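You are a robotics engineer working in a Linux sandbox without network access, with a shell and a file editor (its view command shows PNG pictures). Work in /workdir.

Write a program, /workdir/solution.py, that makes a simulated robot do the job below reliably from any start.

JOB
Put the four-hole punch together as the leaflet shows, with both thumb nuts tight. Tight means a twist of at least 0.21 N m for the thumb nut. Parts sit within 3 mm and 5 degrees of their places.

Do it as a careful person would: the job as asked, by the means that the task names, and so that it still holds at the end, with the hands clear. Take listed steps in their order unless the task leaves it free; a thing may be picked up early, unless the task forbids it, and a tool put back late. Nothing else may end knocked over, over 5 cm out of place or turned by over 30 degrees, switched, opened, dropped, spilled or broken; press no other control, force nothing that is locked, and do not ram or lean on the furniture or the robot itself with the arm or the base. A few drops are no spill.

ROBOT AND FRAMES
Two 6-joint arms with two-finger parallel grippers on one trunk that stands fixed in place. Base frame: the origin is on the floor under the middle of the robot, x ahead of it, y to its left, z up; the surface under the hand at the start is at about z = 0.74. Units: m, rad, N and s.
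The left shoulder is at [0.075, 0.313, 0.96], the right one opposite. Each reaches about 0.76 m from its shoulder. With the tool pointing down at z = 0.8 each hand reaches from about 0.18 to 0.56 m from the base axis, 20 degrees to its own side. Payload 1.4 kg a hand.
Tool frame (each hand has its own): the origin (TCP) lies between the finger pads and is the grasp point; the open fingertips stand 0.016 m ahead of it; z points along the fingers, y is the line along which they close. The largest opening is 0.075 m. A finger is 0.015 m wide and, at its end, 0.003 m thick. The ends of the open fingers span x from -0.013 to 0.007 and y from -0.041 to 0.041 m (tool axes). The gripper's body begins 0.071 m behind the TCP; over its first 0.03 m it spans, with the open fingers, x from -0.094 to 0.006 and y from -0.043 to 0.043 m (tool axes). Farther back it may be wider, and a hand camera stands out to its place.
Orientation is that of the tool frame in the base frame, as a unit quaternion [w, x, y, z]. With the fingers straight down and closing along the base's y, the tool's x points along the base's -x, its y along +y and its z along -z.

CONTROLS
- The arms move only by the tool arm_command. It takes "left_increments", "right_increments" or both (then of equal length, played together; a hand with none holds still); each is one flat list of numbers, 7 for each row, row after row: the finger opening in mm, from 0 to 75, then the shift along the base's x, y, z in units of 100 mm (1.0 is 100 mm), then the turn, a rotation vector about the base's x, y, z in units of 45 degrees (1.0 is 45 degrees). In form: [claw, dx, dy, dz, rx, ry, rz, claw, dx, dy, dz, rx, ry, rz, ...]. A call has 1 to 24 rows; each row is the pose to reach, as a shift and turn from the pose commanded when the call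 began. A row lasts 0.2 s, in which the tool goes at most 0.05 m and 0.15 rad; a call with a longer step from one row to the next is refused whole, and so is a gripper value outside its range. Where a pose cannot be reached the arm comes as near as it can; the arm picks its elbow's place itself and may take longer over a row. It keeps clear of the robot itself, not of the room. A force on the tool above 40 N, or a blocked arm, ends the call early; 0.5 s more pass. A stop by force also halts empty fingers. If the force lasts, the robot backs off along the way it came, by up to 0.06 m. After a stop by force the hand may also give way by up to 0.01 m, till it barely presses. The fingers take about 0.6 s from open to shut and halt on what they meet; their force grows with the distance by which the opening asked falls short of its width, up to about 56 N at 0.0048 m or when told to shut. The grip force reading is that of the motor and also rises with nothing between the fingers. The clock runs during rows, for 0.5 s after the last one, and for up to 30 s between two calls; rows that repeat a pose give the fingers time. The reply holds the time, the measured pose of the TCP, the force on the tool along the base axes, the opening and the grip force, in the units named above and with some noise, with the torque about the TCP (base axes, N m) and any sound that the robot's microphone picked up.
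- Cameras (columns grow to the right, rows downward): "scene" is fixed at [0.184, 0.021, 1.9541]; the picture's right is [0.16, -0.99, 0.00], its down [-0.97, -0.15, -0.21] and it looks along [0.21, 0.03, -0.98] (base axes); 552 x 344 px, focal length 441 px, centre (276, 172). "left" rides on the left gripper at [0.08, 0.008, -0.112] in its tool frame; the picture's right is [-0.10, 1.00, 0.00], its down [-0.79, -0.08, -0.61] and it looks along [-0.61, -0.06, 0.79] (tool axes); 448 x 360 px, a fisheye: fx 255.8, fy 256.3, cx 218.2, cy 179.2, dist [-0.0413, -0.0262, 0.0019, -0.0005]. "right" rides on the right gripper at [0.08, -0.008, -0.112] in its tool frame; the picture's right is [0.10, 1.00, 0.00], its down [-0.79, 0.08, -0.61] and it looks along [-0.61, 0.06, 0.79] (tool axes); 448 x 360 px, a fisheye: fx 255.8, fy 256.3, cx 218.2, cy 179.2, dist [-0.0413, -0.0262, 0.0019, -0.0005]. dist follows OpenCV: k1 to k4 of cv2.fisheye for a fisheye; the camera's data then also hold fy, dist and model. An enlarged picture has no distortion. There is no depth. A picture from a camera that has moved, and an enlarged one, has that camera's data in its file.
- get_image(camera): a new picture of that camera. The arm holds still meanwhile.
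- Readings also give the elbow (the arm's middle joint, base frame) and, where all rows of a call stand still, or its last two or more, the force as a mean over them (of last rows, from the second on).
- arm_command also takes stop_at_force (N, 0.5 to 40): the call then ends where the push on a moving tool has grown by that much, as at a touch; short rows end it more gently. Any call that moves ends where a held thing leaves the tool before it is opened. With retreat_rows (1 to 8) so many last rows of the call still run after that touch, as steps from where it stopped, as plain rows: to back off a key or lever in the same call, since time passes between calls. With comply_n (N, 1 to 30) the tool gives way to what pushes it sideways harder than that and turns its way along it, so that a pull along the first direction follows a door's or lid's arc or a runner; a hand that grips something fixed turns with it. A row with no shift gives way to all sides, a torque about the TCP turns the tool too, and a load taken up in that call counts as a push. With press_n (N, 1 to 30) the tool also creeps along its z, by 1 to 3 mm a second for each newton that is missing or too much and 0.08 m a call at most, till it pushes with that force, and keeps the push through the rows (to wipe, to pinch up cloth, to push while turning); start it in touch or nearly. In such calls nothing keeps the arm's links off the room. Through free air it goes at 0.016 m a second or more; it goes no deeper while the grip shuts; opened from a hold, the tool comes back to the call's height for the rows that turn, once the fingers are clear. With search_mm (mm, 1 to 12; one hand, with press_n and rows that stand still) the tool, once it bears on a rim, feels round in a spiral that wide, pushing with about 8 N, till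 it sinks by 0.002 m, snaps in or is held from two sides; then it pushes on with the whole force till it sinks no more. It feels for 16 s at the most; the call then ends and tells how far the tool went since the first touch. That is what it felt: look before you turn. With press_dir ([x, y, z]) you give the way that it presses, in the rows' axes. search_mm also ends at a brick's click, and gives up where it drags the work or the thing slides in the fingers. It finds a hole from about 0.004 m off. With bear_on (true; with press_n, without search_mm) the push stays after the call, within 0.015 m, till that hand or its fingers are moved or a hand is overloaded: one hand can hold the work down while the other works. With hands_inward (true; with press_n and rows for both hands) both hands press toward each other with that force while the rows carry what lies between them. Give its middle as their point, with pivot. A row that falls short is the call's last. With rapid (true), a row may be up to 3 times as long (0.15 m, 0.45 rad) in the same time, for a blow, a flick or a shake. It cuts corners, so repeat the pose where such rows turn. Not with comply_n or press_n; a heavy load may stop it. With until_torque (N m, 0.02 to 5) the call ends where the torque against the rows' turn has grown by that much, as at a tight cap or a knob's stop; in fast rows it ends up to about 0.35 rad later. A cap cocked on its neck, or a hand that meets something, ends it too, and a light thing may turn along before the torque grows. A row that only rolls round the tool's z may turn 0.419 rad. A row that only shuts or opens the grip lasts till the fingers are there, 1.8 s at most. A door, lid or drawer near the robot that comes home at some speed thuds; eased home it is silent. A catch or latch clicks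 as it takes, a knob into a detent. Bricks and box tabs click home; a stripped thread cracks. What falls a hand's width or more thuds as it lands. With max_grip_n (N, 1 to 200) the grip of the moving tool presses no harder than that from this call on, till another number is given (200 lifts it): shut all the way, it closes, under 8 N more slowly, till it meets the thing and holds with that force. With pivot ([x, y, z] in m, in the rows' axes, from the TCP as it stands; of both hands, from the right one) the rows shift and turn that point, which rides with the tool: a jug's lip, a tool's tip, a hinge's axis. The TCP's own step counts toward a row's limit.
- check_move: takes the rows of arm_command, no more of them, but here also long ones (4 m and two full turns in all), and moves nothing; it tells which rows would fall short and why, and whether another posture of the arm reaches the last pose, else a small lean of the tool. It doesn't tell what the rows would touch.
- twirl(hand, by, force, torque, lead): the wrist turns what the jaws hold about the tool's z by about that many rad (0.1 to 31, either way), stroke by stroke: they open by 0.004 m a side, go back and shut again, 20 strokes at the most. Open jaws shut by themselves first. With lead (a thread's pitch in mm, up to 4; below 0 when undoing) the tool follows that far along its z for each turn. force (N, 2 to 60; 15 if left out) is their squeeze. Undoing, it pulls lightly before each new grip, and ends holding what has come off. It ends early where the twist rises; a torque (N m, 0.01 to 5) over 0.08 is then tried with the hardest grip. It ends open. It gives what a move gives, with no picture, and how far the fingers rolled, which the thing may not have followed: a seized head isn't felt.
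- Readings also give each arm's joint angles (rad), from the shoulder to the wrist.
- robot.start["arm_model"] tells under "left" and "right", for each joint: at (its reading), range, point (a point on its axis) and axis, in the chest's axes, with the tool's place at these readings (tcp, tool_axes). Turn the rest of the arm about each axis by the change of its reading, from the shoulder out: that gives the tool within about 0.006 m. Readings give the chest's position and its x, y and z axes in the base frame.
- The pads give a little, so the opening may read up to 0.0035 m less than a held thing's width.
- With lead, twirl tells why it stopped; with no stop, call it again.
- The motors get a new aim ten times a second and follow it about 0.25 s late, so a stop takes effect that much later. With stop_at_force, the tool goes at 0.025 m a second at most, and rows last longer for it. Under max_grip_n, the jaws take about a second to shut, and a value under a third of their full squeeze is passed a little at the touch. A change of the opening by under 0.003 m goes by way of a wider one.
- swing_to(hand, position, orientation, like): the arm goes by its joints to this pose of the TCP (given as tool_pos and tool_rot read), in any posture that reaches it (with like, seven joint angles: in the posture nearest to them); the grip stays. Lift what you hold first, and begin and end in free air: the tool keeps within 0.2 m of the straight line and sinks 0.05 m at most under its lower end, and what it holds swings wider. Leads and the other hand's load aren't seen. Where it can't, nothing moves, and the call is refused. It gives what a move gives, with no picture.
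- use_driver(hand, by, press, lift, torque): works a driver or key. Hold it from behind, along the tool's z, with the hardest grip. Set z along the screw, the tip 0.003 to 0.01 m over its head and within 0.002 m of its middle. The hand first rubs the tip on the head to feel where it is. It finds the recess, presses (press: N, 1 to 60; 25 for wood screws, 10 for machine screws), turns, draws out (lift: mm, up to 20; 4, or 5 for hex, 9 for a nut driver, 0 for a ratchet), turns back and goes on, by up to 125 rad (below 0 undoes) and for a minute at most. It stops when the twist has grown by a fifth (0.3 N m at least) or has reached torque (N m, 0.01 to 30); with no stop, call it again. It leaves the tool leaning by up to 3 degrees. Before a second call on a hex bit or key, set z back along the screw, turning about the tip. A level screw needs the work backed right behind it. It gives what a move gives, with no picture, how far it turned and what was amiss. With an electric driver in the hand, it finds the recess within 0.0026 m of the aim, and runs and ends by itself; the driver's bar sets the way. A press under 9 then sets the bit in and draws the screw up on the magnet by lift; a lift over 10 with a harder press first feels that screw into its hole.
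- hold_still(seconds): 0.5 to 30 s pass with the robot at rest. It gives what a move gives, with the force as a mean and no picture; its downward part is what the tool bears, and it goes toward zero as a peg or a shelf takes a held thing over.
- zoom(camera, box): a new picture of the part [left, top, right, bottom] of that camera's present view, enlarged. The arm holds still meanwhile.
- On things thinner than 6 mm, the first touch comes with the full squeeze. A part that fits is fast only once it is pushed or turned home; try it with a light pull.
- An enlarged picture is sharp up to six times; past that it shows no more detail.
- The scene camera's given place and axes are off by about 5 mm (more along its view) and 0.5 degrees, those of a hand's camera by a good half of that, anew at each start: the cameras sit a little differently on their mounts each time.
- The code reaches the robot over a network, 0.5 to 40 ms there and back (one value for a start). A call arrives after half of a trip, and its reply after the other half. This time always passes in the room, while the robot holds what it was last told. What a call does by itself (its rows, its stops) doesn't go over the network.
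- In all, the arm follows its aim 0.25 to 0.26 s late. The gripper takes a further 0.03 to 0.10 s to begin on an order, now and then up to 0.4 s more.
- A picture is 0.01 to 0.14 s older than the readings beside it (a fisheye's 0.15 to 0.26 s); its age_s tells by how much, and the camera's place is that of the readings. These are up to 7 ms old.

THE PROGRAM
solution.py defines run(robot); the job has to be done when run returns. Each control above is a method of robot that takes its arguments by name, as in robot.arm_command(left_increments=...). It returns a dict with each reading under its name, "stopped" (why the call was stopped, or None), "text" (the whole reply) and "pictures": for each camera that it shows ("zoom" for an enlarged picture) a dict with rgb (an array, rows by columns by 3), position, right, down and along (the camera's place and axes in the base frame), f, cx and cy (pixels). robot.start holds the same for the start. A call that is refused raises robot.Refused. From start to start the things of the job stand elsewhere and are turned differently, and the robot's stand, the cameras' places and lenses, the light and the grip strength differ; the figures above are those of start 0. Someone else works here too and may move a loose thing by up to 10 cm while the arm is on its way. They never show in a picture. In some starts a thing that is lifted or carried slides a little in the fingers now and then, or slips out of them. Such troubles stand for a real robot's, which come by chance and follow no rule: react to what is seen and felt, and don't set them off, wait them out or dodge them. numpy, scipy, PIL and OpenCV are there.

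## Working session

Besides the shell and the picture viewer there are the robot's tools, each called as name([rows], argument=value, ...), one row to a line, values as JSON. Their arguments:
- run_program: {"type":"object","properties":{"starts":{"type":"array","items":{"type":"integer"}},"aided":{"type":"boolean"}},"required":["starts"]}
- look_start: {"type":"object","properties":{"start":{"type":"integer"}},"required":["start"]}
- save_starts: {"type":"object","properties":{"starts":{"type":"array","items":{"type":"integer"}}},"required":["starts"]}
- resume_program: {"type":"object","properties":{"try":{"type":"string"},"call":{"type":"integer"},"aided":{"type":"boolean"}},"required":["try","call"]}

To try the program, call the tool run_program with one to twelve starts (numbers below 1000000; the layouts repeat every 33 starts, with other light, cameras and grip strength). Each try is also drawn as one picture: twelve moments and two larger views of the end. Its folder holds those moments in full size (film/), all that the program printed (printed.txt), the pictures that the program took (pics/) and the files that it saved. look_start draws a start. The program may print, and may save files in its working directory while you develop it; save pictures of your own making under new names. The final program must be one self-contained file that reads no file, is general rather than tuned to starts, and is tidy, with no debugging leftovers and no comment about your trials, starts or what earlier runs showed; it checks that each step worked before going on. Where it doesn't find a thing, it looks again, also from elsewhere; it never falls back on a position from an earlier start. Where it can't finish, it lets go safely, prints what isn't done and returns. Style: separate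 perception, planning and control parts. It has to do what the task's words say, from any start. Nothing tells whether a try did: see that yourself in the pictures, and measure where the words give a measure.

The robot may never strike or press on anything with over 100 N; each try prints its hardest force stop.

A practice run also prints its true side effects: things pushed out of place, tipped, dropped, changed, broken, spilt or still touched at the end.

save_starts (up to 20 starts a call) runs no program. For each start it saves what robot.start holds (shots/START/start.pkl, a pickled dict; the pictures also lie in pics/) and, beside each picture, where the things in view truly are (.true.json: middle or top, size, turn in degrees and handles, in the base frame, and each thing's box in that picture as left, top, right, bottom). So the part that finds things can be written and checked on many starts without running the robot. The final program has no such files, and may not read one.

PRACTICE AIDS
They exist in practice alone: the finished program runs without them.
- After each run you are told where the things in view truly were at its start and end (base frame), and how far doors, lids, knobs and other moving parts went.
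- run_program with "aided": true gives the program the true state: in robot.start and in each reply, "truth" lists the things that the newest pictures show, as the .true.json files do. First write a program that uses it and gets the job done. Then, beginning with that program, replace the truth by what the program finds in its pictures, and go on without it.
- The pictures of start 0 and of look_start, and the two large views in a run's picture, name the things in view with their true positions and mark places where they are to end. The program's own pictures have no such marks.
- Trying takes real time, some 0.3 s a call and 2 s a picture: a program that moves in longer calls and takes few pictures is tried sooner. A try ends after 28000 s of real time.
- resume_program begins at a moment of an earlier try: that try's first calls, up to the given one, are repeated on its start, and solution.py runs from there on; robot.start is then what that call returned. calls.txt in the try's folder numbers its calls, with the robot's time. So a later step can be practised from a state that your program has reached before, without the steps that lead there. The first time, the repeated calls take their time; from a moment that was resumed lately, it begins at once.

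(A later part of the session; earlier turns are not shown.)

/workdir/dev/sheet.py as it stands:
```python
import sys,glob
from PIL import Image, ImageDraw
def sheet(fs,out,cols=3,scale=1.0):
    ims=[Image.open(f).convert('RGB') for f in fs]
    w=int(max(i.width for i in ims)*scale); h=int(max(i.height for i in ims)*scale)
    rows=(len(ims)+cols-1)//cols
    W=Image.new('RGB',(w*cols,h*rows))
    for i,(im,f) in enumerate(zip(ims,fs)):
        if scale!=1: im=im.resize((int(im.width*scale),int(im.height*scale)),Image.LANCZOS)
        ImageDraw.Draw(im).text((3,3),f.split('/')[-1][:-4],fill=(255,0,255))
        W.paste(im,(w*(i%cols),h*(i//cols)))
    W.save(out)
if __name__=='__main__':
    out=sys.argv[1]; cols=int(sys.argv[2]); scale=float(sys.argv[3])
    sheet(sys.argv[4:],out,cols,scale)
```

View /workdir/runs/034_start0/film.png

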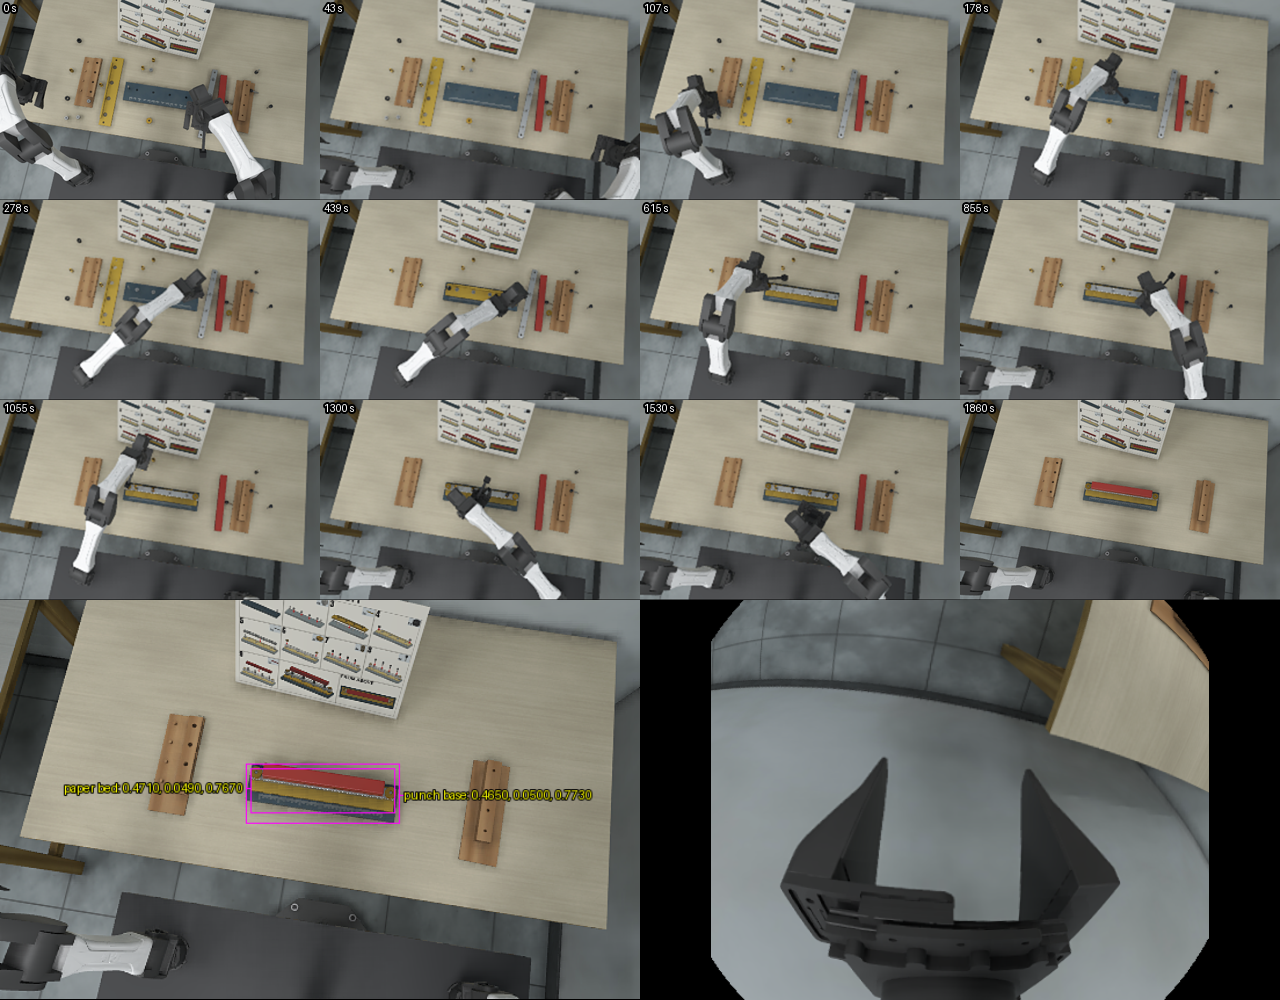

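```bash
cd /workdir; cat dev/ev.sh; dev/ev.sh 034 0 | cut -c1-170; dev/ev.sh 034 5 | cut -c1-170
```

```text
#!/bin/bash
# ev.sh RUN START : condensed events
grep -E "PICK|SETBACK|SEATED|FAILED|DESYNC|stopped in|END" /workdir/runs/$1_start$2/log.txt | sed 's/reply arm_command.*stopped in/STOP/; s/; the commanded.*//' | cut -c1-150 | awk '{k=$4$5$6$7$8$9$10; if (k!=p) print; p=k}' | grep -v "SEATED" 
   67   59  108 PICK die left [302.4 420.9 749.2] tilt 0 cost 0.8 pitch 0 elbow 1.93 final
  147   61  134 PICK die left [288.8 475.1 752.4] tilt 0 cost 0.9 pitch 0 elbow 1.84 final
  184   63  157 PICK die left [385.  386.9 753.8] tilt 0 cost 1.5 pitch 0 elbow 1.61 final
  238   65  185 PICK die left [589.4 119.1 748.5] tilt 0 cost 3.7 pitch 23 elbow 0.76 final
  284   66  211 PICK paper bed left [456.  290.9 749.2] tilt 0 cost 1.8 pitch 8 elbow 1.48 final
  350   68  248 PICK collar left [384.8 496.1 746.4] tilt 0 cost 2.0 pitch 0 elbow 1.47 final
  402   70  273 PICK collar left [688.2 506.  746. ] tilt 0 cost 10.3 pitch 45 elbow 0.64 final
  461   71  301 PICK guide bar right [ 469.  -181.3  748. ] tilt 0 cost 4.7 pitch 30 elbow 1.72 final
  525   73  334 PICK thumb nut left [340.2  84.8 747. ] tilt 0 cost 0.8 pitch 0 elbow 1.54 final
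  707   74  408   STOP row 10 (left hand): the held thing left the tool
  734   74  429 PICK thumb nut right [ 439.3 -287.1  746.4] tilt 0 cost 2.7 pitch 0 elbow 1.50 final
  886   76  493   STOP row 16 (right hand): the torque grew by the amount asked
  917   77  515 PICK spring left [475.2 346.1 753.6] tilt 0 cost 0.9 pitch 0 elbow 1.29 final
  968   79  542 PICK spring left [525.4 505.2 753.5] tilt 0 cost 1.5 pitch 0 elbow 0.76 final
 1044   82  579 PICK spring left [592.6 160.3 753.2] tilt 0 cost 2.8 pitch 22 elbow 0.85 final
 1116   85  616 PICK spring left [641.5 115.  753.6] tilt 0 cost 5.5 pitch 30 elbow 0.48 final
 1188   93  652 PICK pin right [ 492.8 -469.8  765.6] tilt 0 cost 1.8 pitch 15 elbow 1.13 final
 1234  102  681 PICK pin right [ 484.3 -282.   756.1] tilt 60 cost 9.1 pitch 15 elbow 1.23 final
 1330  104  732 SETBACK the pin doesn't go into its seat
 1401  116  804 PICK pin left [350.   -0.  764.5] tilt 0 cost 1.0 pitch 0 elbow 1.30 final
 1411  117  808 SETBACK the pin has gone from its place
 1469  132  862 PICK pin left [361.4  -6.  745.5] tilt 82 cost 27.6 pitch 46 elbow 2.03 relay
 1476  132  866 SETBACK the pin has gone from its place
 1516  144  919 PICK pin right [362.2  -5.9 747.3] tilt 81 cost 27.5 pitch 47 elbow 1.80 relay
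 1567  149  937 PICK pin left [336.  140.  746.4] tilt 82 cost 10.6 pitch 31 elbow 1.88 final
 1621  156  964 PICK pin right [ 663.7 -400.5  764. ] tilt 180 cost 35.8 pitch 52 elbow 1.12 relay
 1653  159  981 PICK pin right [336.  -70.  746.4] tilt 82 cost 10.8 pitch 30 elbow 1.60 final
 1700  162 1007 PICK pin right [ 559.9 -398.4  750.5] tilt 73 cost 41.5 pitch 25 elbow 0.51 relay
 1732  163 1023 PICK pin right [ 338.  -142.   746.4] tilt 82 cost 10.8 pitch 31 elbow 1.78 final
 1774  165 1049 PICK handle bar right [ 480.1 -243.7  750. ] tilt 0 cost 6.3 pitch 38 elbow 1.91 final
 1860  167 1098 END peak 206
   66   38  108 PICK die left [281.  406.9 751. ] tilt 0 cost 0.8 pitch 0 elbow 2.03 final
  135   40  132 PICK die left [490.1 573.8 751.3] tilt 0 cost 1.5 pitch 0 elbow 0.77 final
  186   43  159 PICK die left [690.5 252.8 748.4] tilt 0 cost 6.4 pitch 38 elbow 0.54 final
  225   45  184 PICK die left [666.8  84.3 749.5] tilt 0 cost 8.3 pitch 45 elbow 0.73 final
  261   47  207 PICK paper bed left [482.5 287.  749.2] tilt 0 cost 1.2 pitch 8 elbow 1.26 final
  350   50  255 PICK collar left [369.4 541.8 749.3] tilt 0 cost 2.1 pitch 0 elbow 1.41 final
  390   51  277 PICK collar left [641.9 365.9 745.6] tilt 0 cost 5.6 pitch 30 elbow 0.75 final
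  448   53  304 PICK guide bar right [ 478.9 -185.4  748. ] tilt 0 cost 3.0 pitch 23 elbow 1.55 final
  493   55  332 PICK thumb nut right [ 285.7 -310.7  747. ] tilt 0 cost 0.8 pitch 0 elbow 2.09 final
  642   56  395   STOP row 15 (right hand): the torque grew by the amount asked
  665   57  414 PICK thumb nut right [ 428.8 -366.1  752.6] tilt 0 cost 6.4 pitch 8 elbow 1.56 relay
  699   57  431 PICK thumb nut left [326.    4.  746.5] tilt 0 cost 0.9 pitch 0 elbow 1.32 final
  848   59  494   STOP row 14 (left hand): the torque grew by the amount asked
  871   60  513 PICK spring left [327.9 365.2 753.4] tilt 0 cost 0.9 pitch 0 elbow 1.89 final
  918   62  539 PICK spring left [460.8 342.5 752.9] tilt 0 cost 1.1 pitch 0 elbow 1.34 final
  955   64  562 PICK spring left [528.4 420.7 757.9] tilt 0 cost 1.9 pitch 15 elbow 1.01 final
 1006   68  588 PICK spring left [644.8 428.3 752.5] tilt 0 cost 4.6 pitch 30 elbow 0.59 final
 1052   71  613 PICK pin right [ 334.  -372.   767.3] tilt 0 cost 1.1 pitch 0 elbow 1.78 final
 1110   76  644 PICK pin right [ 417.6 -488.3  768.3] tilt 0 cost 2.0 pitch 15 elbow 1.49 final
 1167   78  673 PICK pin right [ 651.7 -344.1  765. ] tilt 0 cost 5.4 pitch 30 elbow 0.51 final
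 1210   80  698 PICK pin right [628.4 -86.9 765.1] tilt 0 cost 7.4 pitch 37 elbow 0.76 final
 1249   82  723 PICK handle bar right [ 484.5 -239.1  750. ] tilt 0 cost 3.4 pitch 23 elbow 1.58 final
 1309   84  756 END peak 209
```

```bash
cd /workdir && for s in 0 5; do d=runs/034_start$s; ls $d; ls $d/pics | wc -l; ls -l --time-style=full-iso $d | awk '{print $7,$9}'; ls -lrt --time-style=full-iso $d/dbg | awk 'NR%25==2{print $7,$9}'; done; cat dev/dbg.py
```

```text
calls.txt
dbg
film
film.png
log.txt
pics
printed.txt
solution.py
652
 
00:00:00.000000000 calls.txt
05:33:53.288652107 dbg
05:34:43.635218309 film
00:00:00.000000000 film.png
05:33:53.288652107 log.txt
05:33:49.935187791 pics
05:33:50.151218309 printed.txt
04:39:33.780480875 solution.py
04:41:45.894692680 0001_bar.jpg
04:44:57.579256861 0013_ref.jpg
04:46:53.569670425 ref0026.pkl
04:49:28.892544249 0038_held.jpg
04:51:35.290998294 pre0051.pkl
04:53:53.035218309 0063_held.jpg
05:02:09.025783026 ref0076.pkl
05:08:16.176035548 0088_held.jpg
05:12:35.714583077 done0101.pkl
05:15:40.252551440 0113_held.jpg
05:18:34.915218309 done0126.pkl
05:20:48.808308696 0138_ref.jpg
05:23:18.425902731 0151_ref.jpg
05:27:17.305405719 ref0165.pkl
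05:29:14.287919331 0177_pre.jpg
05:30:54.979319461 held0190.pkl
05:33:50.106264531 0202_ref.jpg
calls.txt
dbg
film
film.png
log.txt
pics
printed.txt
solution.py
422
 
00:00:00.000000000 calls.txt
05:20:17.831320725 dbg
05:21:02.563218309 film
00:00:00.000000000 film.png
05:20:17.831320725 log.txt
05:20:12.908103634 pics
05:20:13.155218309 printed.txt
04:39:34.608168944 solution.py
04:41:38.595325991 0001_bar.jpg
04:44:29.996804458 0013_ref.jpg
04:45:54.979872258 held0026.pkl
04:47:58.759218309 0038_held.jpg
04:49:53.219277602 held0051.pkl
04:52:20.893369767 0063_done.jpg
04:53:57.919904733 held0076.pkl
05:01:03.645670495 0088_ref.jpg
05:07:51.045867783 held0101.pkl
05:10:28.173302271 0113_pre.jpg
05:13:20.191447026 done0126.pkl
05:15:43.341798470 0138_held.jpg
05:17:52.759608450 held0151.pkl
import os, pickle, time
cv2.setNumThreads(1)
np.set_printoptions(precision=1, suppress=True, linewidth=200)
CAP = 1300
DBG = dict(n=0, robot=None, t=0.0, dir='.')
def log(*a):
    with open(DBG['dir'] + '/log.txt', 'a') as f: print('%5.0f %4.0f %4d' % (DBG['t'], time.process_time(), DBG.get('calls', 0)), *a, file=f)
def overlay(view, items=(), text=''):
    im = view.rgb.copy()
    edge = cv2.morphologyEx(view.masked.astype(np.uint8), cv2.MORPH_GRADIENT, np.ones((2, 2), np.uint8)) > 0
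    im[edge] = (0, 160, 255)
    for k, t in enumerate(items):
        for u in Trace.of(view, t.shape, t.place, [o for o in items if o is not t]).pixels:
            cv2.circle(im, (int(u[0] * 8), int(u[1] * 8)), 5, [(255, 0, 255), (0, 255, 0), (0, 255, 255)][k % 3], -1, shift=3)
    cv2.putText(im, text, (3, 14), 0, 0.45, (255, 0, 0), 1)
    return im
def show(tag, views, items=(), text=''):
    DBG['n'] += 1
    os.makedirs(DBG['dir'] + '/dbg', exist_ok=True)
    ims = [overlay(v, items, text) for v in views]; h = max(i.shape[0] for i in ims)
    cv2.imwrite(DBG['dir'] + '/dbg/%04d_%s.jpg' % (DBG['n'], tag), np.hstack([np.pad(i, ((0, h - i.shape[0]), (0, 0), (0, 0))) for i in ims])[:, :, ::-1], [cv2.IMWRITE_JPEG_QUALITY, 85])
    return DBG['n']
def dump(name, obj):
    os.makedirs(DBG['dir'] + '/dbg', exist_ok=True)
    pickle.dump(obj, open(DBG['dir'] + '/dbg/' + name + '.pkl', 'wb'))
class Spy:
    def __init__(s, robot): s.r = robot; s.start = robot.start; s.Refused = robot.Refused; s.truth = robot.start.get('truth'); DBG['calls'] = 0
    def __getattr__(s, k):
        def f(**kw):
            DBG['calls'] += 1
            if DBG['calls'] == CAP: raise Unfinished('call cap')
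            r = getattr(s.r, k)(**kw); DBG['t'] = r.get('time', DBG['t']); s.truth = r.get('truth', s.truth); s.last = r
            extra = [l for l in r.get('text', '').split('\n') if k not in ('zoom', 'get_image') and not l.startswith(('left_', 'right_', 'time', 'chest')) and l.strip() and 'joints allow' not in l]
            if extra: log('  reply', k, extra)
            return r
        return f

def KINDS(): return {k.name: k for k in BARS + SMALL_PARTS + (DIE_RACK, PIN_RACK, LEAFLET, TRUNK)}
TRUE_NAMES = {'base': 'punch base', 'paper bed': 'paper bed', 'handle bar': 'press bar', 'guide bar': 'guide bar', 'die': 'punch die', 'spring': 'return spring', 'pin': 'punch pin', 'collar': 'spacer collar', 'thumb nut': 'thumb nut'}
def truth_near(thing):
    T = [t for t in (DBG['robot'].truth or []) if t['name'] == TRUE_NAMES.get(thing.kind.name)]
    if not T: return 'no truth'
    t = min(T, key=lambda t: np.linalg.norm(t['centre'] - thing.middle))
    return 'truth %s tilt %s yaw %s err %s' % (np.multiply(t['centre'], 1e3), t.get('tilt'), t.get('yaw'), (thing.middle - t['centre']) * 1e3)
def checkpoint(tag, scene, **extra):
    n = DBG['calls']; log('CHECKPOINT', tag, 'call', n)
    dump('ck_%s' % tag, dict(call=n, extra=extra, start=DBG['start'], bare=np.packbits(scene.bare), things=[(t.kind.name, t.place, t.seated) for t in scene.things],
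         arms=[(a.model.errors, a.model.mount, a.model.table, a.aim, a.grip, a.goal, a.burden, a.trim, {k: v for k, v in a.reply.items() if k != 'pictures'}) for a in scene.arms]))
def begin(robot, resume=None):
    robot = DBG['robot'] = Spy(robot); DBG['start'] = robot.start
    if not resume: return robot, Scene([Arm(robot, s) for s in ('left', 'right')])
    D = pickle.load(open('/workdir/runs/%s/dbg/ck_%s.pkl' % resume, 'rb')); now = robot.start; DBG['start'] = robot.start = D['start']; DBG['calls'] = D['call']
    scene = Scene([Arm(robot, s) for s in ('left', 'right')])
    for a, d in zip(scene.arms, D['arms']):
        a.model.errors, a.model.mount, a.model.table, a.aim, a.grip = d[:5]; a.reply = d[-1]; a.goal = a.model.true(a.aim)
        if len(d) > 6: a.goal, a.burden, a.trim = d[5:8]
    scene.things = [Thing(KINDS()[n], p, s) for n, p, s in D['things']]; scene.bare = np.unpackbits(D['bare']).reshape(Chart(.002).shape) > 0
    DBG['extra'] = D.get('extra')
    return robot, scene
def keep(tag, shots, **kw):
    dump('%s%04d' % (tag, DBG['n'] + 1), dict(shots=[(s.model.kinematics.shoulder[1] > 0, s.posture, s.opening, s.pictures) for s in shots], truth=DBG['robot'].truth, **kw))
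def rel(arm, tool, held):
    place = tool @ held.place; t = twist_between(place, arm.tool @ held.place); R = place[:3, :3] if not held.kind.small else about(2, yaw_of(tool) + np.pi)
    return np.r_[t[:3] @ R, t[3:] @ R] * 1e3
def which_start(robot):
    T = robot.start.get('truth') or []; P = np.array([t['centre'] for t in T]); best = (9, -1)
    for s in range(20):
        import json; Q = json.load(open('/workdir/dev/starts.json'))[str(s)]
        d = np.median(np.linalg.norm(P[:, None] - np.array(Q), axis=2).min(1)); best = min(best, (d, s))
    return best[1]
def peak():
    import resource; return resource.getrusage(resource.RUSAGE_SELF).ru_maxrss // 1024
```

```bash
cd /workdir && for d in runs/030_start* runs/033_start* runs/034_start*; do echo $d $(stat -c %y $d/solution.py | cut -c12-19) $(stat -c %y $d/log.txt | cut -c12-19) $(tail -1 $d/log.txt | cut -c1-18) pics $(ls $d/pics | wc -l); done; head -5 runs/034_start5/calls.txt | cut -c1-200; df -h /workdir | tail -1; du -sh runs
```

```text
runs/030_start0 23:54:13 01:06:41 2688 169 1895 CH pics 1300
runs/030_start1 23:53:33 00:27:04 1029 141 929 CH pics 800
runs/030_start11 23:54:19 00:19:38 833 131 833 CH pics 742
runs/030_start12 23:54:18 00:50:22 1922 118 1306 CH pics 824
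runs/030_start16 23:53:38 00:38:44 1723 270 1258 CH pics 954
runs/030_start18 23:53:01 00:29:58 1305 178 1265 CH pics 1100
runs/030_start2 23:53:02 00:37:29 1545 249 1608 CH pics 1442
runs/030_start3 23:53:37 00:19:19 868 72 552 CH pics 338
runs/030_start5 23:54:21 01:06:41 2203 98 1494 CH pics 946
runs/030_start7 23:53:01 00:38:53 1496 153 1217 CH pics 916
runs/030_start8 23:53:39 00:35:07 1459 222 1382 CH pics 1188
runs/030_start9 23:53:02 00:47:53 1898 131 1593 CH pics 1220
runs/033_start0 02:08:19 03:22:29 2691 250 2709 CH pics 2352
runs/033_start12 02:08:21 04:02:39 4430 487 3962 CH pics 3274
runs/033_start5 02:08:21 02:38:54 853 53 574 CH pics 324
runs/033_start9 02:08:21 03:27:11 2848 308 2589 CH pics 2168
runs/034_start0 04:39:33 05:33:53 1860 167 1098 CH pics 652
runs/034_start5 04:39:34 05:20:17 1309 84 756 CH pics 422
1 2.0 s swing_to
2 4.0 s swing_to
3 5.2 s swing_to
4 6.2 s arm_command
5 7.2 s hold_still
/dev/vda        252G   15G   67G  19% /
13G	runs
```

```bash
cd /workdir && awk '$3>=400 && $3<=430' runs/034_start0/log.txt | cut -c1-260; grep -E "twists|nut turns|nut h|done thumb|done handle|DOUBT" runs/034_start[05]/log.txt | cut -c15-330
```

```text
  694   74  403   nut stroke open 27.2 grip 14.5 moment [-0.05, -0.15, 0.04] tcp [ 1.4  2.5 21. ] yaw 45.6
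  707   74  408   reply arm_command ['stopped in row 10 (left hand): the held thing left the tool; the commanded pose is now the measured one']
  707   74  408   nut stopped open 8.8 grip 0.1 moment [-0.06, 0.0, -0.04] tcp [14.4 -5.2 23.2] yaw 153.9
  722   74  422   twists [0.16, 0.2, 0.19, 0.21, 0.24, 0.41, 0.32, 0.29, 0.42, 0.45]
  722   74  422   nut tight open 26.4 grip 56.1 moment [-0.15, -0.27, 0.45] tcp [-0.3  0.7 22.7] yaw -94.3
  722   74  422   nut turns 5.3
  726   74  426  ref 0.78 1006 [-1.6 -4.4  2.2 -1.   1.   0.7] sd [2.1 1.3 1.1 0.1 0.1 0.4]
  730   74  428  ref 0.69 959 [ 1.9 -5.3  3.2  1.2  0.4 -1.2] sd [2.2 2.3 2.9 0.4 0.1 0.3]
  730   74  428  done thumb nut 78 2 0.77 [-22.6 -15.9  -0.    0.2  -0.1   0.3] True no truth
  730   74  428 SEATED thumb nut
  734   74  429 PICK thumb nut right [ 439.3 -287.1  746.4] tilt 0 cost 2.7 pitch 0 elbow 1.50 final
0/log.txt:  594   73  363   nut h 4.0
0/log.txt:  722   74  422   twists [0.16, 0.2, 0.19, 0.21, 0.24, 0.41, 0.32, 0.29, 0.42, 0.45]
0/log.txt:  722   74  422   nut turns 5.3
0/log.txt:  730   74  428  done thumb nut 78 2 0.77 [-22.6 -15.9  -0.    0.2  -0.1   0.3] True no truth
0/log.txt:  772   75  448   nut h 4.0
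0/log.txt:  903   76  508   twists [0.13, 0.19, 0.22, 0.26, 0.33, 0.36, 0.29, 0.42, 0.37, 0.39, 0.5]
0/log.txt:  903   76  508   nut turns 5.2
0/log.txt:  911   76  514  done thumb nut 85 2 0.77 [-13.  -10.8   0.    0.1   0.   -0.1] True no truth
0/log.txt: 1854  167 1097  done handle bar 203 2 0.91 [-4.5 -2.5 -0.  -0.2  1.5  0.1] True no truth
5/log.txt:  529   55  350   nut h 6.6
5/log.txt:  657   56  408   twists [0.11, 0.21, 0.24, 0.22, 0.23, 0.33, 0.24, 0.41, 0.43]
5/log.txt:  657   56  408   nut turns 5.2
5/log.txt:  665   56  414  done thumb nut 81 2 0.76 [-10.4 -18.1  -0.   -0.1  -0.7   0.3] True no truth
5/log.txt:  736   58  449   nut h 4.0
5/log.txt:  863   59  507   twists [0.16, 0.23, 0.21, 0.32, 0.39, 0.34, 0.39, 0.41, 0.44]
5/log.txt:  863   59  507   nut turns 5.2
5/log.txt:  871   59  513  done thumb nut 91 2 0.77 [-12.1 -23.3   0.   -0.   -0.6   0.2] True no truth
5/log.txt: 1303   83  755  done handle bar 160 2 0.87 [17.5 -1.6 -4.2  0.2 -0.1  0.2] True no truth
```

```bash
cd /workdir && awk '$3>=681 && $3<=940' runs/034_start0/log.txt | cut -c1-230 | head -120
```

```text
 1234   96  681  ref 0.77 1290 [-8.2 12.6 -9.5 -0.  -0.9  0.4] sd [1.7 2.4 1.9 0.3 0.1 0.2]
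 1234   98  681  seat wide 0.65 -> 0.64 [-56.7  24.1  -0.1  -0.9  -1.7   0.4] [-220.6  -67.3   -6.2    3.2  -10.4  -21.7]
 1234   98  681  done pin 128 3 0.65 [-56.7  24.1  -0.1  -0.9  -1.7   0.4] True truth [478. -70. 806.] tilt 0 yaw 146.0 err [ 1.9 -2.1  0.8]
 1234   98  681 SEATED pin
 1234  102  681 PICK pin right [ 484.3 -282.   756.1] tilt 60 cost 9.1 pitch 15 elbow 1.23 final
 1246  103  685  close 359 c0.47 e0.72 [-6.4  6.4  0.   0. ]
 1246  103  685  fit 0.74 [-2.6  0.8 -1.2 -0.2  0.1  0.4]
 1246  103  685  delta [ 3.3 -2.1  3.3 -0.4  0.1 -0.9] truth [ 483. -279.  755.] tilt 57 yaw 164.0 err [ 0.8 -3.   0.2]
 1253  103  688  closed 0.0147 56.6 miss [-0.2 -5.4 -4.   0.9 -0.3 -2.3]
 1254  103  690  held [-16.5  -0.   29.9] [-0.5 55.3 -1.8  5.7 -0.5 -3. ] 0.78 truth [ 483. -278.  779.] tilt 58 yaw 164.0 err [0.3 1.7 3.3]
 1263  103  693  held [-11.8  -0.6  26. ] [ 0.6 43.2  2.2  2.  -0.1  0.7] 0.80 truth [476.  11. 858.] tilt 3 yaw 33.0 err [ 3.2 -0.6  8.5]
 1263  103  694  ref 0.86 1001 [ 3.4  2.6  6.5 -0.1  2.4  2.1] sd [2.9 1.4 0.5 0.1 0.2 0.3]
 1267  103  696   gap [20.5 20.5] [ -6.3  15.6  -1.4   7.1 -20.   20.6] [-1.1, 0.2, 2.4]
 1269  103  697   sound [6.5 6.5] ray [  4.2 -15.4 -98.7] slide [-0.2  0.7]
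 1274  103  698   settled [ 8.3 -1.6  3.8 -0.2  1.4 42.7]
 1275  103  699   gap [36.6 36.6] [-3.9 10.2  3.  -2.4 -0.8 36.6] [-2.7, -4.5, 1.2]
 1277  103  701  held [-10.6  -0.6  26. ] [-0.8 39.6 -2.3  2.2  0.1  0.1] 0.88 truth [475.  13. 857.] tilt 4 yaw 34.0 err [ 5.4 -3.4 11. ]
 1277  103  702  ref 0.67 976 [  1.  -17.5  -2.1   1.8  -0.8  -2.2] sd [3.3 1.7 0.6 0.1 0.2 0.3]
 1281  103  704   gap [17.2 17.2] [ -3.1  16.    4.5   8.  -17.5  17.3] [-1.0, -2.1, 2.4]
 1282  103  705   sound [3.2 3.2] ray [  2.3 -14.4 -98.9] slide [-0.1  0.4]
 1287  104  706   settled [ 6.   2.   3.1 -1.6  2.3 41.3]
 1289  104  707   gap [37. 37.] [-3.4  8.   5.8 -1.5  0.9 37.1] [0.1, 0.5, 1.7]
 1290  104  709  held [-9.2 -0.5 25.5] [-0.7 13.3 -2.   0.7  0.1 -0. ] 0.92 truth [475.  12. 858.] tilt 6 yaw 34.0 err [ 5.6 -2.5 10.6]
 1290  104  710  ref 0.72 1313 [ 1.3 -6.8 -0.1 -0.3 -2.  -4. ] sd [3.5 1.6 0.5 0.1 0.2 0.3]
 1294  104  712   gap [18.3 18.3] [ -3.7  17.8   2.4   7.2 -18.7  18.5] [-0.3, 0.7, 3.7]
 1296  104  713   sound [4.3 4.3] ray [  1.6 -13.9 -99. ] slide [-0.1  0.5]
 1300  104  714   settled [10.7 -3.6  4.   2.3 -0.9 40.6]
 1302  104  715   gap [37.1 37.1] [-10.2  21.5  -0.1  -1.5  -3.8  37.2] [0.1, 0.4, 1.5]
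 1304  104  717  held [-8.7 -0.4 25.3] [-1.   0.6 -2.8  0.   0.1  0.1] 0.92 truth [476.  13. 858.] tilt 6 yaw 34.0 err [ 6.7 -3.2 10.3]
 1304  104  718  ref 0.69 1344 [ 2.   2.5 -1.5  0.7 -1.8 -4. ] sd [3.6 1.6 0.5 0.1 0.2 0.3]
 1307  104  720   gap [18.2 18.2] [ -0.1  16.9   4.1   7.2 -19.6  18.4] [0.4, -0.5, 3.3]
 1309  104  721   sound [4.2 4.2] ray [  1.7 -13.8 -99. ] slide [-0.1  0.4]
 1313  104  722   settled [ 7.8  0.3  3.3  1.5 -1.  42.5]
 1315  104  723   gap [36.4 36.4] [-4.  10.2  2.  -0.7 -3.4 36.4] [-1.0, -2.9, 2.3]
 1317  104  725  held [-8.7 -0.4 25.4] [-2.   5.7 -5.9  4.1 -0.3 -7.5] 0.83 truth [475.  13. 856.] tilt 6 yaw 34.0 err [ 5.  -2.1 19.3]
 1317  104  726  ref 0.73 1332 [ 1.9  0.7  1.5 -0.8  0.5 -4.6] sd [3.6 1.6 0.5 0.1 0.2 0.3]
 1320  104  728   gap [26.6 26.6] [-13.   35.4   0.    5.2 -20.9  26.9] [-0.4, 0.9, 4.0]
 1322  104  729   sound [12.6 12.6] ray [  1.1 -12.9 -99.2] slide [-0.1  1. ]
 1327  104  730   settled [ 2.  -2.4 -3.1 -2.5  3.2 43.6]
 1329  104  731   gap [37. 37.] [-3.1  9.2 -2.7 -3.2  1.4 37. ] [-0.5, -0.1, 1.4]
 1330  104  732 SETBACK the pin doesn't go into its seat
 1332  105  734  in hand wide 0.72 -> 0.78 [  0.7 -10.3   1.9  -4.2   0.4   7.2]
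 1332  105  734  held [-4.7 -0.9 17.9] [-0.5  3.8 -1.4  1.5 -0.1 -1.8] 0.72 truth [476.   8. 856.] tilt 7 yaw 34.0 err [ 4.5 -1.9 21.7]
 1334  105  736  in hand wide 0.67 -> 0.92 [  0.7 123.9   2.4  -1.2   0.6  11.6]
 1334  105  736  held [-3.3 -1.  16. ] [  0.7 123.9   2.4  -1.2   0.6  11.6] 0.92 truth [347.   1. 771.] tilt 7 yaw 39.0 err [ 5.1 -0.8 12.4]
 1383  107  792 spot base 0.62 [472.  52.] -90
 1383  109  792 punch fits ['0.58', '0.58', '0.32'] [-0.   0.   4.   0.2 -0.2 -0. ]
 1389  109  794  ref 0.73 1315 [  5.7 -13.4   6.7   2.3   2.   -1.1] sd [1.8 2.3 1.9 0.3 0.1 0.3]
 1391  110  796  ref 0.65 1517 [-9.4 -5.7 -6.9  1.5 -1.8 -0.7] sd [1.2 2.4 1.6 0.2 0.1 0.2]
 1391  110  796  done spring 146 2 0.81 [  -2.5    7.7 2355.7   -1.    -1.5    0.9] True truth [477. 171. 806.] tilt 0 yaw 43.0 err [ 2.4 -2.3 -0.8]
 1394  110  798  ref 0.67 1309 [ -4.8 -13.3  -2.6   3.   -1.7  -1.6] sd [1.5 2.2 2.  0.2 0.1 0.1]
 1396  110  800  ref 0.78 1260 [ 4.1 -7.3  2.9 -0.6  1.6  0.6] sd [1.5 2.3 2.2 0.2 0.1 0.1]
 1396  111  800  done spring 149 2 0.81 [   -0.     -7.9 -2320.      0.     -0.1     0.9] True truth [478.  91. 806.] tilt 0 yaw 146.0 err [ 2.  -3.8 -0.2]
 1399  111  802  ref 0.69 1256 [ -0.6 -15.3   4.    1.6  -0.4   0.1] sd [1.7 2.4 2.5 0.2 0.1 0.1]
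 1401  112  804  ref 0.74 1440 [-20.1  -1.6 -14.8   1.1   0.5  -0.4] sd [1.  2.2 1.4 0.2 0.1 0.1]
 1401  112  804  done spring 152 2 0.77 [  -7.     9.4 2396.    -0.     0.1    0.3] True truth [478.  11. 806.] tilt 0 yaw 77.0 err [ 3.1 -3.2 -0. ]
 1401  116  804 PICK pin left [350.   -0.  764.5] tilt 0 cost 1.0 pitch 0 elbow 1.30 final
 1411  117  808  close -163 c-0.29 e0.22 [-6.3  0.  -6.6  0. ]
 1411  117  808  identify t180 -150 c-0.28 e0.17
 1411  117  808 SETBACK the pin has gone from its place
 1450  123  861 blob 0.71 [376. -14.   6.] 4 OK pin t82 408 c0.63 e0.59 | pin t80 340 c0.61 e0.57 | pin t82 334 c0.53 e0.54
 1450  123  861 found pin [361.4  -6.  745.5] tilt 82 truth [362.  -3. 746.] tilt 82 yaw 66.0 err [-0.6 -3.  -0.5]
 1469  132  862 PICK pin left [361.4  -6.  745.5] tilt 82 cost 27.6 pitch 46 elbow 2.03 relay
 1476  132  866  close 224 c0.00 e0.70 [0.  0.  0.  5.7]
 1476  132  866 SETBACK the pin has gone from its place
 1516  137  919 blob 0.67 [379. -14.   6.] 3 OK pin t81 397 c0.62 e0.56 | pin t80 364 c0.56 e0.55 | pin t82 341 c0.66 e0.48
 1516  137  919 found pin [362.2  -5.9 747.3] tilt 81 truth [362.  -3. 746.] tilt 82 yaw 66.0 err [ 0.2 -2.9  1.3]
 1516  144  919 PICK pin right [362.2  -5.9 747.3] tilt 81 cost 27.5 pitch 47 elbow 1.80 relay
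 1532  144  923  close 311 c0.33 e0.68 [0. 0. 0. 0.]
 1532  144  923  fit 0.88 [ 3.2  5.4 -8.9  1.2  0.  -0.1]
 1532  144  923  delta [ 15.8  20.4 -59.8   1.8   3.2   1.2] truth [362.  -3. 746.] tilt 82 yaw 66.0 err [ 1.6 -1.1  2. ]
 1539  144  926  closed 0.014 56.6 miss [-5.1  3.6 -0.3  0.  -0.2 -0.6]
 1541  144  928  held [12.4 -0.   5.2] [ 0.9  5.6  4.7 -0.2  0.1 -0.8] 0.80 truth [361.  -4. 770.] tilt 82 yaw 66.0 err [ 1.1 -1.1  2.8]
 1545  144  930  held [12.3 -0.   4.6] [-0.  -7.4 -0.2  0.3  0.   0. ] 0.80 truth [338. 142. 768.] tilt 83 yaw 144.0 err [-0.2 -0.4  4.8]
 1567  149  937 PICK pin left [336.  140.  746.4] tilt 82 cost 10.6 pitch 31 elbow 1.88 final
```

```bash
cd /workdir && ls runs/034_start0/dbg/01[23][0-9]_*.jpg runs/034_start0/dbg/014[0-3]_*.jpg | xargs -n1 basename | tr '\n' ' '; cd runs/034_start0/dbg; python3 /workdir/dev/sheet.py /tmp/w/s.png 4 0.7 0129_*.jpg 0130_*.jpg 0131_*.jpg 0132_*.jpg 0133_*.jpg 0135_*.jpg 0139_*.jpg 0142_*.jpg
```

```text
0120_pre.jpg 0121_held.jpg 0122_held.jpg 0123_ref.jpg 0124_ref.jpg 0125_ref.jpg 0126_done.jpg 0127_ref.jpg 0128_done.jpg 0129_pre.jpg 0130_held.jpg 0131_held.jpg 0132_ref.jpg 0133_held.jpg 0134_ref.jpg 0135_held.jpg 0136_ref.jpg 0137_held.jpg 0138_ref.jpg 0139_held.jpg 0140_ref.jpg 0141_held.jpg 0142_held.jpg 
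```

```bash
cd /workdir && cat src/f_plan.py
```

```text
from e_scene import *  #DBG


# =============================================================================
# Planning: room for the hand, grasps, moves and routes
# =============================================================================

OPEN = 75 * MM
HOVER = 45 * MM
HAND_OUTLINE = np.vstack([Gripper.finger_skin(OPEN)[::3], Gripper.BODY.skin[::5], Gripper.BODY.pieces[0]])


def trunk_gap(read):
    """How far the open hand stays in front of the trunk at each tool pose, as the robot reckons it."""
    flat = read.reshape(-1, 4, 4)
    gaps = np.full(len(flat), 1.0)
    near = np.flatnonzero(flat[:, 0, 3] < 0.4)
    x, y, z = np.moveaxis(flat[near, :3, :3] @ HAND_OUTLINE.T + flat[near, :3, 3:], 1, 0)
    (_, front), (_, side), (bottom, top) = TRUNK.shape.boxes[0]
    level = (np.abs(y) < side + 12 * MM) & (z > TABLE + bottom - 12 * MM) & (z < TABLE + top + 12 * MM)
    gaps[near] = np.where(level, x - front, 1.0).min(1)
    return gaps.reshape(read.shape[:-2])


def strain(model, tools):
    """A cost for how near each tool pose takes the arm to its limits, and the hand to the trunk."""
    kinematics, posture = model.kinematics, model.posture(tools)
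    spare = np.minimum(posture - kinematics.low, kinematics.high - posture) - 0.03
    spare[..., 2] = np.minimum(spare[..., 2], (posture[..., 2] - kinematics.LEAST_ELBOW + 0.04) / 3)
    costs = np.where((spare > 0).all(-1), (0.1 / np.maximum(spare, 0.004)).sum(-1) ** 1.5 / 3, np.inf)
    return costs + np.interp(trunk_gap(kinematics.forward(posture)) / MM, [4, 12, 22], [20, 4, 0], left=np.inf)


def ill_luck(model, tools):
    """A cost for tool poses that are like those at which this arm has failed."""
    costs = np.zeros(len(tools))
    for failed in model.failures:
        twists = twist_between(failed, tools) / np.repeat([0.5, 30 * MM], 3)
        costs += 5 * np.exp(-np.square(twists).sum(1))
    return costs


def rate(model, relief, tools, kind):
    """The cost of gripping or letting go of a part at each tool pose; infinite where that can't be done."""
    flat = tools.reshape(-1, 4, 4)
    costs = np.full(len(flat), np.inf)
    some = np.flatnonzero(flat[:, 2, 2] < -0.15)
    if len(some):
        costs[some] = strain(model, flat[some]) + 0.3 * strain(model, raised(flat[some], HOVER))
    some = np.flatnonzero(np.isfinite(costs))
    for first in range(0, len(some), 300):
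        batch = some[first:first + 300]
        room = relief.room(model, flat[batch], kind.width + 4 * MM)
        costs[batch] += np.interp(room / MM, [0, 2, 4, 6, 10], [12, 4, 1.5, 0.6, 0], left=np.inf)
        costs[batch] += 6 * relief.blocks_view(model, flat[batch], HOVER) + ill_luck(model, flat[batch])
    return costs.reshape(tools.shape[:-2])


def awkwardness(tools, ratings, kind):
    """A cost for fitting a part with a leaning hand, and for having little room to turn a nut."""
    lean = angle_between(tools[..., :3, 2], -UP)
    if kind is not NUT:
        return (lean / 0.3) ** 2
    share = np.isfinite(ratings).mean(1, keepdims=True)
    return np.where(lean < 0.3, (lean / 0.1) ** 2 + 40 * (0.55 - share).clip(0), np.inf)


def opening_for(model, relief, tool, kind):
    """An opening that shares the room at a tool pose between the fingers' insides and outsides."""
    return min(OPEN, kind.width + 5 * MM + max(0, relief.room(model, tool[None], kind.width + 4 * MM)[0]))


@cache
def symmetries(kind):
    """The motions that leave a part looking the same."""
    middle = shift(kind.shape.middle)
    if not kind.small:
        return middle @ pose(about(2, np.pi * np.arange(1 + kind.reversible))) @ inverse(middle)
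    spins = pose(about(2, np.radians(np.arange(0, 360, 12))))
    flip = middle @ pose(about(0, np.pi)) @ inverse(middle)
    return np.concatenate([spins, flip @ spins]) if kind.reversible else spins


SLANT_STEP = np.radians(7.5)


@cache
def grasps(kind):
    """Tool poses in a part's frame, in the order of their slant about the closing line, and a cost for each."""
    count = 7 if not kind.small else 12 if kind.reversible else 24
    poses, costs = [], []
    offsets = [0] if kind.small else np.array([0, -15, 15, -30, 30]) * MM
    for yaw, offset in itertools.product([0] if kind.small else [0, np.pi], offsets):
        for slant in np.arange(-count, count + 1) * SLANT_STEP:
            rotation = tool_rotation(yaw, slant)
            sine, cosine = abs(np.sin(slant)), abs(np.cos(slant))
            pad = 16 * MM - (5.5 - 6.5 * cosine) / sine * MM if kind.small and sine > 0.75 else 9 * MM
            corners = (np.array([(-7 * MM, 0, 16 * MM - pad), (6 * MM, 0, 16 * MM - pad)]) @ rotation.T)[:, 2]
            upright = abs(slant) < np.pi / 2 + 0.01
            height = kind.grip - corners.min() if upright else kind.shape.height - 2.5 * MM - corners.max()
            poses.append(pose(rotation, [offset, kind.shape.middle[1], height]) @ shift([0, 0, -pad]))
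            costs.append(min(slant ** 2, 1.5) + (offset / (12 * MM)) ** 2)
    return np.array(poses), np.array(costs)


@dataclass
class Station:
    """A pose at which a part is taken up or put down, and by how much it may lean when let go."""

    place: np.ndarray
    slack: float = 0.0
    final: bool = False


@dataclass
class Move:
    """One arm takes a part up at a tool pose and brings it to a station."""

    model: ArmModel
    tool: np.ndarray
    station: Station
    cost: float


@dataclass
class Stroke:
    """One arm draws a part along with its fingertips, from a tool pose and by a way."""

    model: ArmModel
    tool: np.ndarray
    way: np.ndarray
    cost: float


class Planner:
    """Finds the cheapest way to bring a part to one of its places, by way of the table if need be."""

    RELAY_COST = 5.0

    def __init__(self, models, thing, others, bare):
        self.models, self.thing, self.kind = models, thing, thing.kind
        self.relief = Relief(others)
        self.bare = bare
        self.grasps, self.grasp_costs = grasps(self.kind)
        self._ratings = {}
        # A lying part may be seen a little too low, which would leave the fingertips no room under it.
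        sunk = self.relief.depths(thing.place[None], thing.shape.skin)[0, 0]
        lying = self.kind.small and abs(thing.place[2, 2]) < 0.5
        self.start = Station(raised(thing.place, sunk if lying and 0 < sunk < 5 * MM else 0.0))

    def tools(self, station):
        return station.place @ symmetries(self.kind)[:, None] @ self.grasps

    def ratings(self, station):
        """The cost for each arm, symmetry and grasp at a station."""
        key = station.place.tobytes()
        if key not in self._ratings:
            tools = self.tools(station)
            self._ratings[key] = np.array([rate(model, self.relief, tools, self.kind) for model in self.models])
            if station.final:
                self._ratings[key] = 2 * self._ratings[key] + awkwardness(tools, self._ratings[key], self.kind)
        return self._ratings[key]

    def taking(self, station):
        return self.ratings(station).min(1) + self.grasp_costs

    def leaving(self, station):
        costs = self.ratings(station).min(1)
        steps = np.arange(-int(station.slack / SLANT_STEP), int(station.slack / SLANT_STEP) + 1)
        return ndimage.grey_erosion(costs, structure=-2.0 * steps[None] ** 2, mode="nearest")

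    def free_spots(self, radius, most):
        """Well spread points on the bare table, around the middle, with that much free room."""
        chart = self.relief.chart
        taken = (self.relief.layers[0].reshape(chart.shape) > TABLE + MM) | ~self.bare
        room = cv2.distanceTransform(np.uint8(~taken), cv2.DIST_L2, 3).ravel() * chart.cell
        cells = np.flatnonzero(room > radius)
        points = chart.point(cells)
        merit = np.minimum(room[cells], radius + 30 * MM) - 0.12 * np.linalg.norm(points - [0.35, 0], axis=1)
        spots = []
        while len(spots) < most and np.isfinite(merit).any():
            spots.append(points[merit.argmax()])
            merit[np.linalg.norm(points - spots[-1], axis=1) < 70 * MM] = -np.inf
        return spots

    def standing_relays(self):
        slack = {PIN: 0, SPRING: SLANT_STEP}.get(self.kind, 2 * SLANT_STEP)
        return [Station(on_table(*spot, 0), slack + 1e-6) for spot in self.free_spots(35 * MM, 24)]

    def lying_relays(self):
        lean = pose(about(1, np.radians(82 if self.kind is PIN else 90))) @ shift(-self.kind.shape.middle)
        lean = raised(lean, -carry(lean, self.kind.shape.corners)[:, 2].min())
        return [Station(on_table(*spot, yaw) @ lean, 3 * SLANT_STEP + 1e-6)
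                for spot in self.free_spots(55 * MM, 6) for yaw in np.arange(6) * np.pi / 3]

    def bar_relays(self):
        places = on_table(*grid(np.arange(0.24, 0.6, 0.015), np.arange(-0.3, 0.31, 0.03),
                                np.radians(np.arange(0, 180 if self.kind.reversible else 360, 15))).T)
        skin = self.kind.shape.skin[self.kind.shape.skin[:, 2] == 0]
        places = places[self.relief.depths(places, skin)[4] < MM]
        ends = self.relief.chart.pixels(rotate(places[:, None], self.kind.shape.bounds) + places[:, None, :3, 3])
        ends = np.clip(ends.round().astype(int), 0, np.array(self.bare.shape[::-1]) - 1)
        places = places[self.bare[ends[..., 1], ends[..., 0]].all(1)]
        return [Station(place) for place in places[::1 + len(places) // 120]]

    def cheapest(self, goals, relays):
        start, stations = self.start, relays + goals
        taking = np.array([self.taking(station) for station in [start] + relays])
        leaving = np.array([self.leaving(station) for station in stations])
        moves = (taking[:, None] + leaving[None]).min((2, 3))
        to_go = np.r_[np.full(len(relays), np.inf), np.zeros(len(goals))]
        for _ in range(3):
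            to_go[:len(relays)] = (moves[1:] + to_go).min(1) + self.RELAY_COST * (3 if self.kind is PIN else 1)
        best = (moves[0] + to_go).argmin()
        arm, grasp = np.unravel_index((taking[0] + leaving[best]).argmin(), leaving[best].shape)
        tool = self.tools(start)[self.ratings(start)[arm, :, grasp].argmin(), grasp]
        return Move(self.models[arm], tool, stations[best], moves[0, best] + to_go[best])

    def first_move(self, goals):
        """The first move on the cheapest way to a goal; None if there is no way."""
        relays = []
        move = self.cheapest(goals, relays)
        for more, tolerable in self.relay_choices():
            if move.cost > tolerable and np.isfinite(self.taking(self.start)).any():
                relays += more()
                move = self.cheapest(goals, relays)
        return move if np.isfinite(move.cost) else None

    def relay_choices(self):
        """Ways to put the part down in between, each with the cost from which it is worth a thought."""
        return ((self.standing_relays, 12), (self.lying_relays, 40)) if self.kind.small else ((self.bar_relays, 14),)

    def way_out(self, model, held):
        """The handiest station on the table for a part that is held at a pose in the tool frame."""
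        for more, _ in self.relay_choices():
            stations = more()
            costs = [setting_down(model, self.relief, held, station)[0] + 0.1 * rank * self.kind.small
                     for rank, station in enumerate(stations)]
            if np.isfinite(costs).any():
                return stations[np.argmin(costs)]
        return None

    def rakes(self, yaw):
        """Tool poses from which the shut fingertips draw the part away from a yaw, and a cost for each.

        The tips either reach behind the part, or dip into its top.
        """
        middle, corners, ahead = self.thing.middle, self.thing.corners, about(2, yaw)[:, 0]
        pitches, rolls = np.radians(grid(np.arange(0, 61, 5), [-90, -70, -45, 0, 45, 70, 90])).T
        rotations = tool_rotation(yaw, pitches) @ about(2, rolls)
        fingers = rotate(rotations[:, None], Gripper.finger_skin(0))
        tips = fingers[np.arange(len(fingers)), fingers[..., 2].argmin(1)]
        top = np.r_[middle[:2], corners[:, 2].max()]
        sunk = min(9 * MM, np.ptp(corners[:, 2]) - 3.5 * MM)
        beyond = ((corners - middle) @ ahead).max() + 5 * MM + sunk * np.tan(pitches)
        points = np.vstack([top - sunk * UP + np.outer(beyond, ahead) - tips, top - 3 * MM * UP + 2 * MM * ahead - tips])
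        return pose(np.concatenate([rotations] * 2), points), np.r_[pitches, pitches + 8]

    def raking(self):
        """A stroke that draws a part which no grasp reaches to a better place."""
        strokes = []
        for yaw, model in itertools.product(np.radians(np.arange(0, 360, 10)), self.models):
            way = -45 * MM * about(2, yaw)[:, 0]
            after = Station(shift(way) @ self.start.place)
            tools, costs = self.rakes(yaw)
            costs = costs + strain(model, tools) + strain(model, shift(way) @ tools) + ill_luck(model, tools)
            if np.isinf(costs.min()) or self.relief.depths(after.place[None], self.kind.shape.skin)[0, 0] > 3 * MM:
                continue
            for part in (0, 0.5, 1):
                costs[self.relief.room(model, shift(part * way) @ tools, 0) < 2 * MM] = np.inf
            if np.isfinite(costs.min()):
                strokes.append(Stroke(model, tools[costs.argmin()], way, costs.min() + min(self.taking(after).min(), 60)))
        return min(strokes, key=lambda stroke: stroke.cost, default=None)


def setting_down(model, relief, held, station):
    """The cost and the best tool pose for putting a part, held at a pose in the tool frame, down at a station."""
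    steps = np.arange(-int(station.slack / 0.04), int(station.slack / 0.04) + 1) * 0.04
    hinge = unit(held.place[1, :3])
    leans = pose(turn(np.outer(steps, hinge)))
    places = station.place @ symmetries(held.kind)[:, None] @ leans
    lowest = (places[..., 2, :3] @ held.shape.corners.T).min(-1) + places[..., 2, 3]
    places = raised(places, carry(station.place, held.shape.corners)[:, 2].min() - lowest)
    tools = places @ inverse(held.place)
    costs = rate(model, relief, raised(tools, 5 * MM), held.kind) + 2 * (steps / SLANT_STEP) ** 2
    return costs.min(), tools.reshape(-1, 4, 4)[costs.argmin()]


def roomiest(model, relief, tools, load):
    """Of some tool poses, the first that has the most room for the arm, the hand and its load."""
    hand = relief.room(model, tools, load.kind.width)
    touching = relief.depths(raised(tools @ load.place, 8 * MM), load.shape.skin)[2] > 0
    costs = np.minimum(strain(model, tools), 50) + 100 * touching + 100 * (hand < 0) + 300 * (6 * MM - hand).clip(0)
    return tools[(costs + 0.5 * np.arange(len(tools))).argmin()]


def spun(tool, point, angles):
    """A pose turned about the upright through a point."""
    return shift(point) @ pose(about(2, angles)) @ shift(-point) @ tool


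def widest_stroke(model, relief, tool, point, opening):
    """The first and last angle of the longest clockwise turn that the hand can make about a point."""
    angles = np.radians(np.arange(360, -360, -5))
    tools = spun(tool, point, angles)
    runs, count = ndimage.label((strain(model, tools) < 4) & (relief.room(model, tools, opening) >= 0))
    if not count:
        return 0.0, 0.0
    return angles[runs == 1 + np.bincount(runs)[1:].argmax()][[0, -1]]


def lookout(model, relief, now, part, across, seen_from):
    """The cost and the best tool pose for a look at a part: from a new side, and if it can be, across the punch."""
    standoff = 55 * MM + part.shape.height / 2 if part.kind.small else 0.13
    rotations = tool_rotation(*grid(np.radians(np.arange(0, 360, 10)), np.radians([-10, 0, 10, 20, 30, 40])).T)
    tools = pose(rotations, part.middle) @ shift([0, 0, -standoff])
    rays = unit(part.middle - (tools @ model.mount)[:, :3, 3])
    costs = strain(model, tools) + 0.7 * np.abs(model.posture(tools) - model.posture(now)).max(1)
    costs += (3 if part.kind.small else 6) * (0.8 - np.abs(rays @ across)).clip(0)
    for eye in seen_from:
        costs += 100 * (0.5 - angle_between(rays, part.middle - eye)).clip(0)
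    costs[relief.room(model, tools, OPEN) < 10 * MM] = np.inf
    return costs.min(), tools[costs.argmin()]


def route(model, relief, start, end, points):
    """A dense path that takes the points, given in the tool frame, up over everything and down again."""
    first, last = model.kinematics.allowed(model.posture(np.array([start, end])))
    parts = np.linspace(0, 1, 50)[:, None]
    middle = (first + last) / 2
    tucked = np.r_[middle[0], 0.55, 1.25, 0.9, 0, middle[5]]
    options = []
    for pull in (0, 0.5, 1):
        path = model.from_posture(first + parts * (last - first) + pull * np.sin(np.pi * parts) * (tucked - middle))
        lowest = (path[:, 2, :3] @ points.T).min(1) + path[:, 2, 3]
        need = np.maximum(relief.depths(path, points)[-1] + 22 * MM, TABLE + 70 * MM - lowest).clip(0)
        lift = ndimage.uniform_filter1d(ndimage.maximum_filter1d(need, 15), 9)
        path = raised(path, lift)
        options.append((lift.max() + 0.04 * pull + 0.02 * np.isinf(strain(model, path)).sum(), len(options), path))
    path = min(options)[2]
    return np.concatenate([line(start, path[0]), path, line(path[-1], end)])


def line(start, end):
    return twisted(start, np.linspace(0, 1, 11)[1:, None] * twist_between(start, end))
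```

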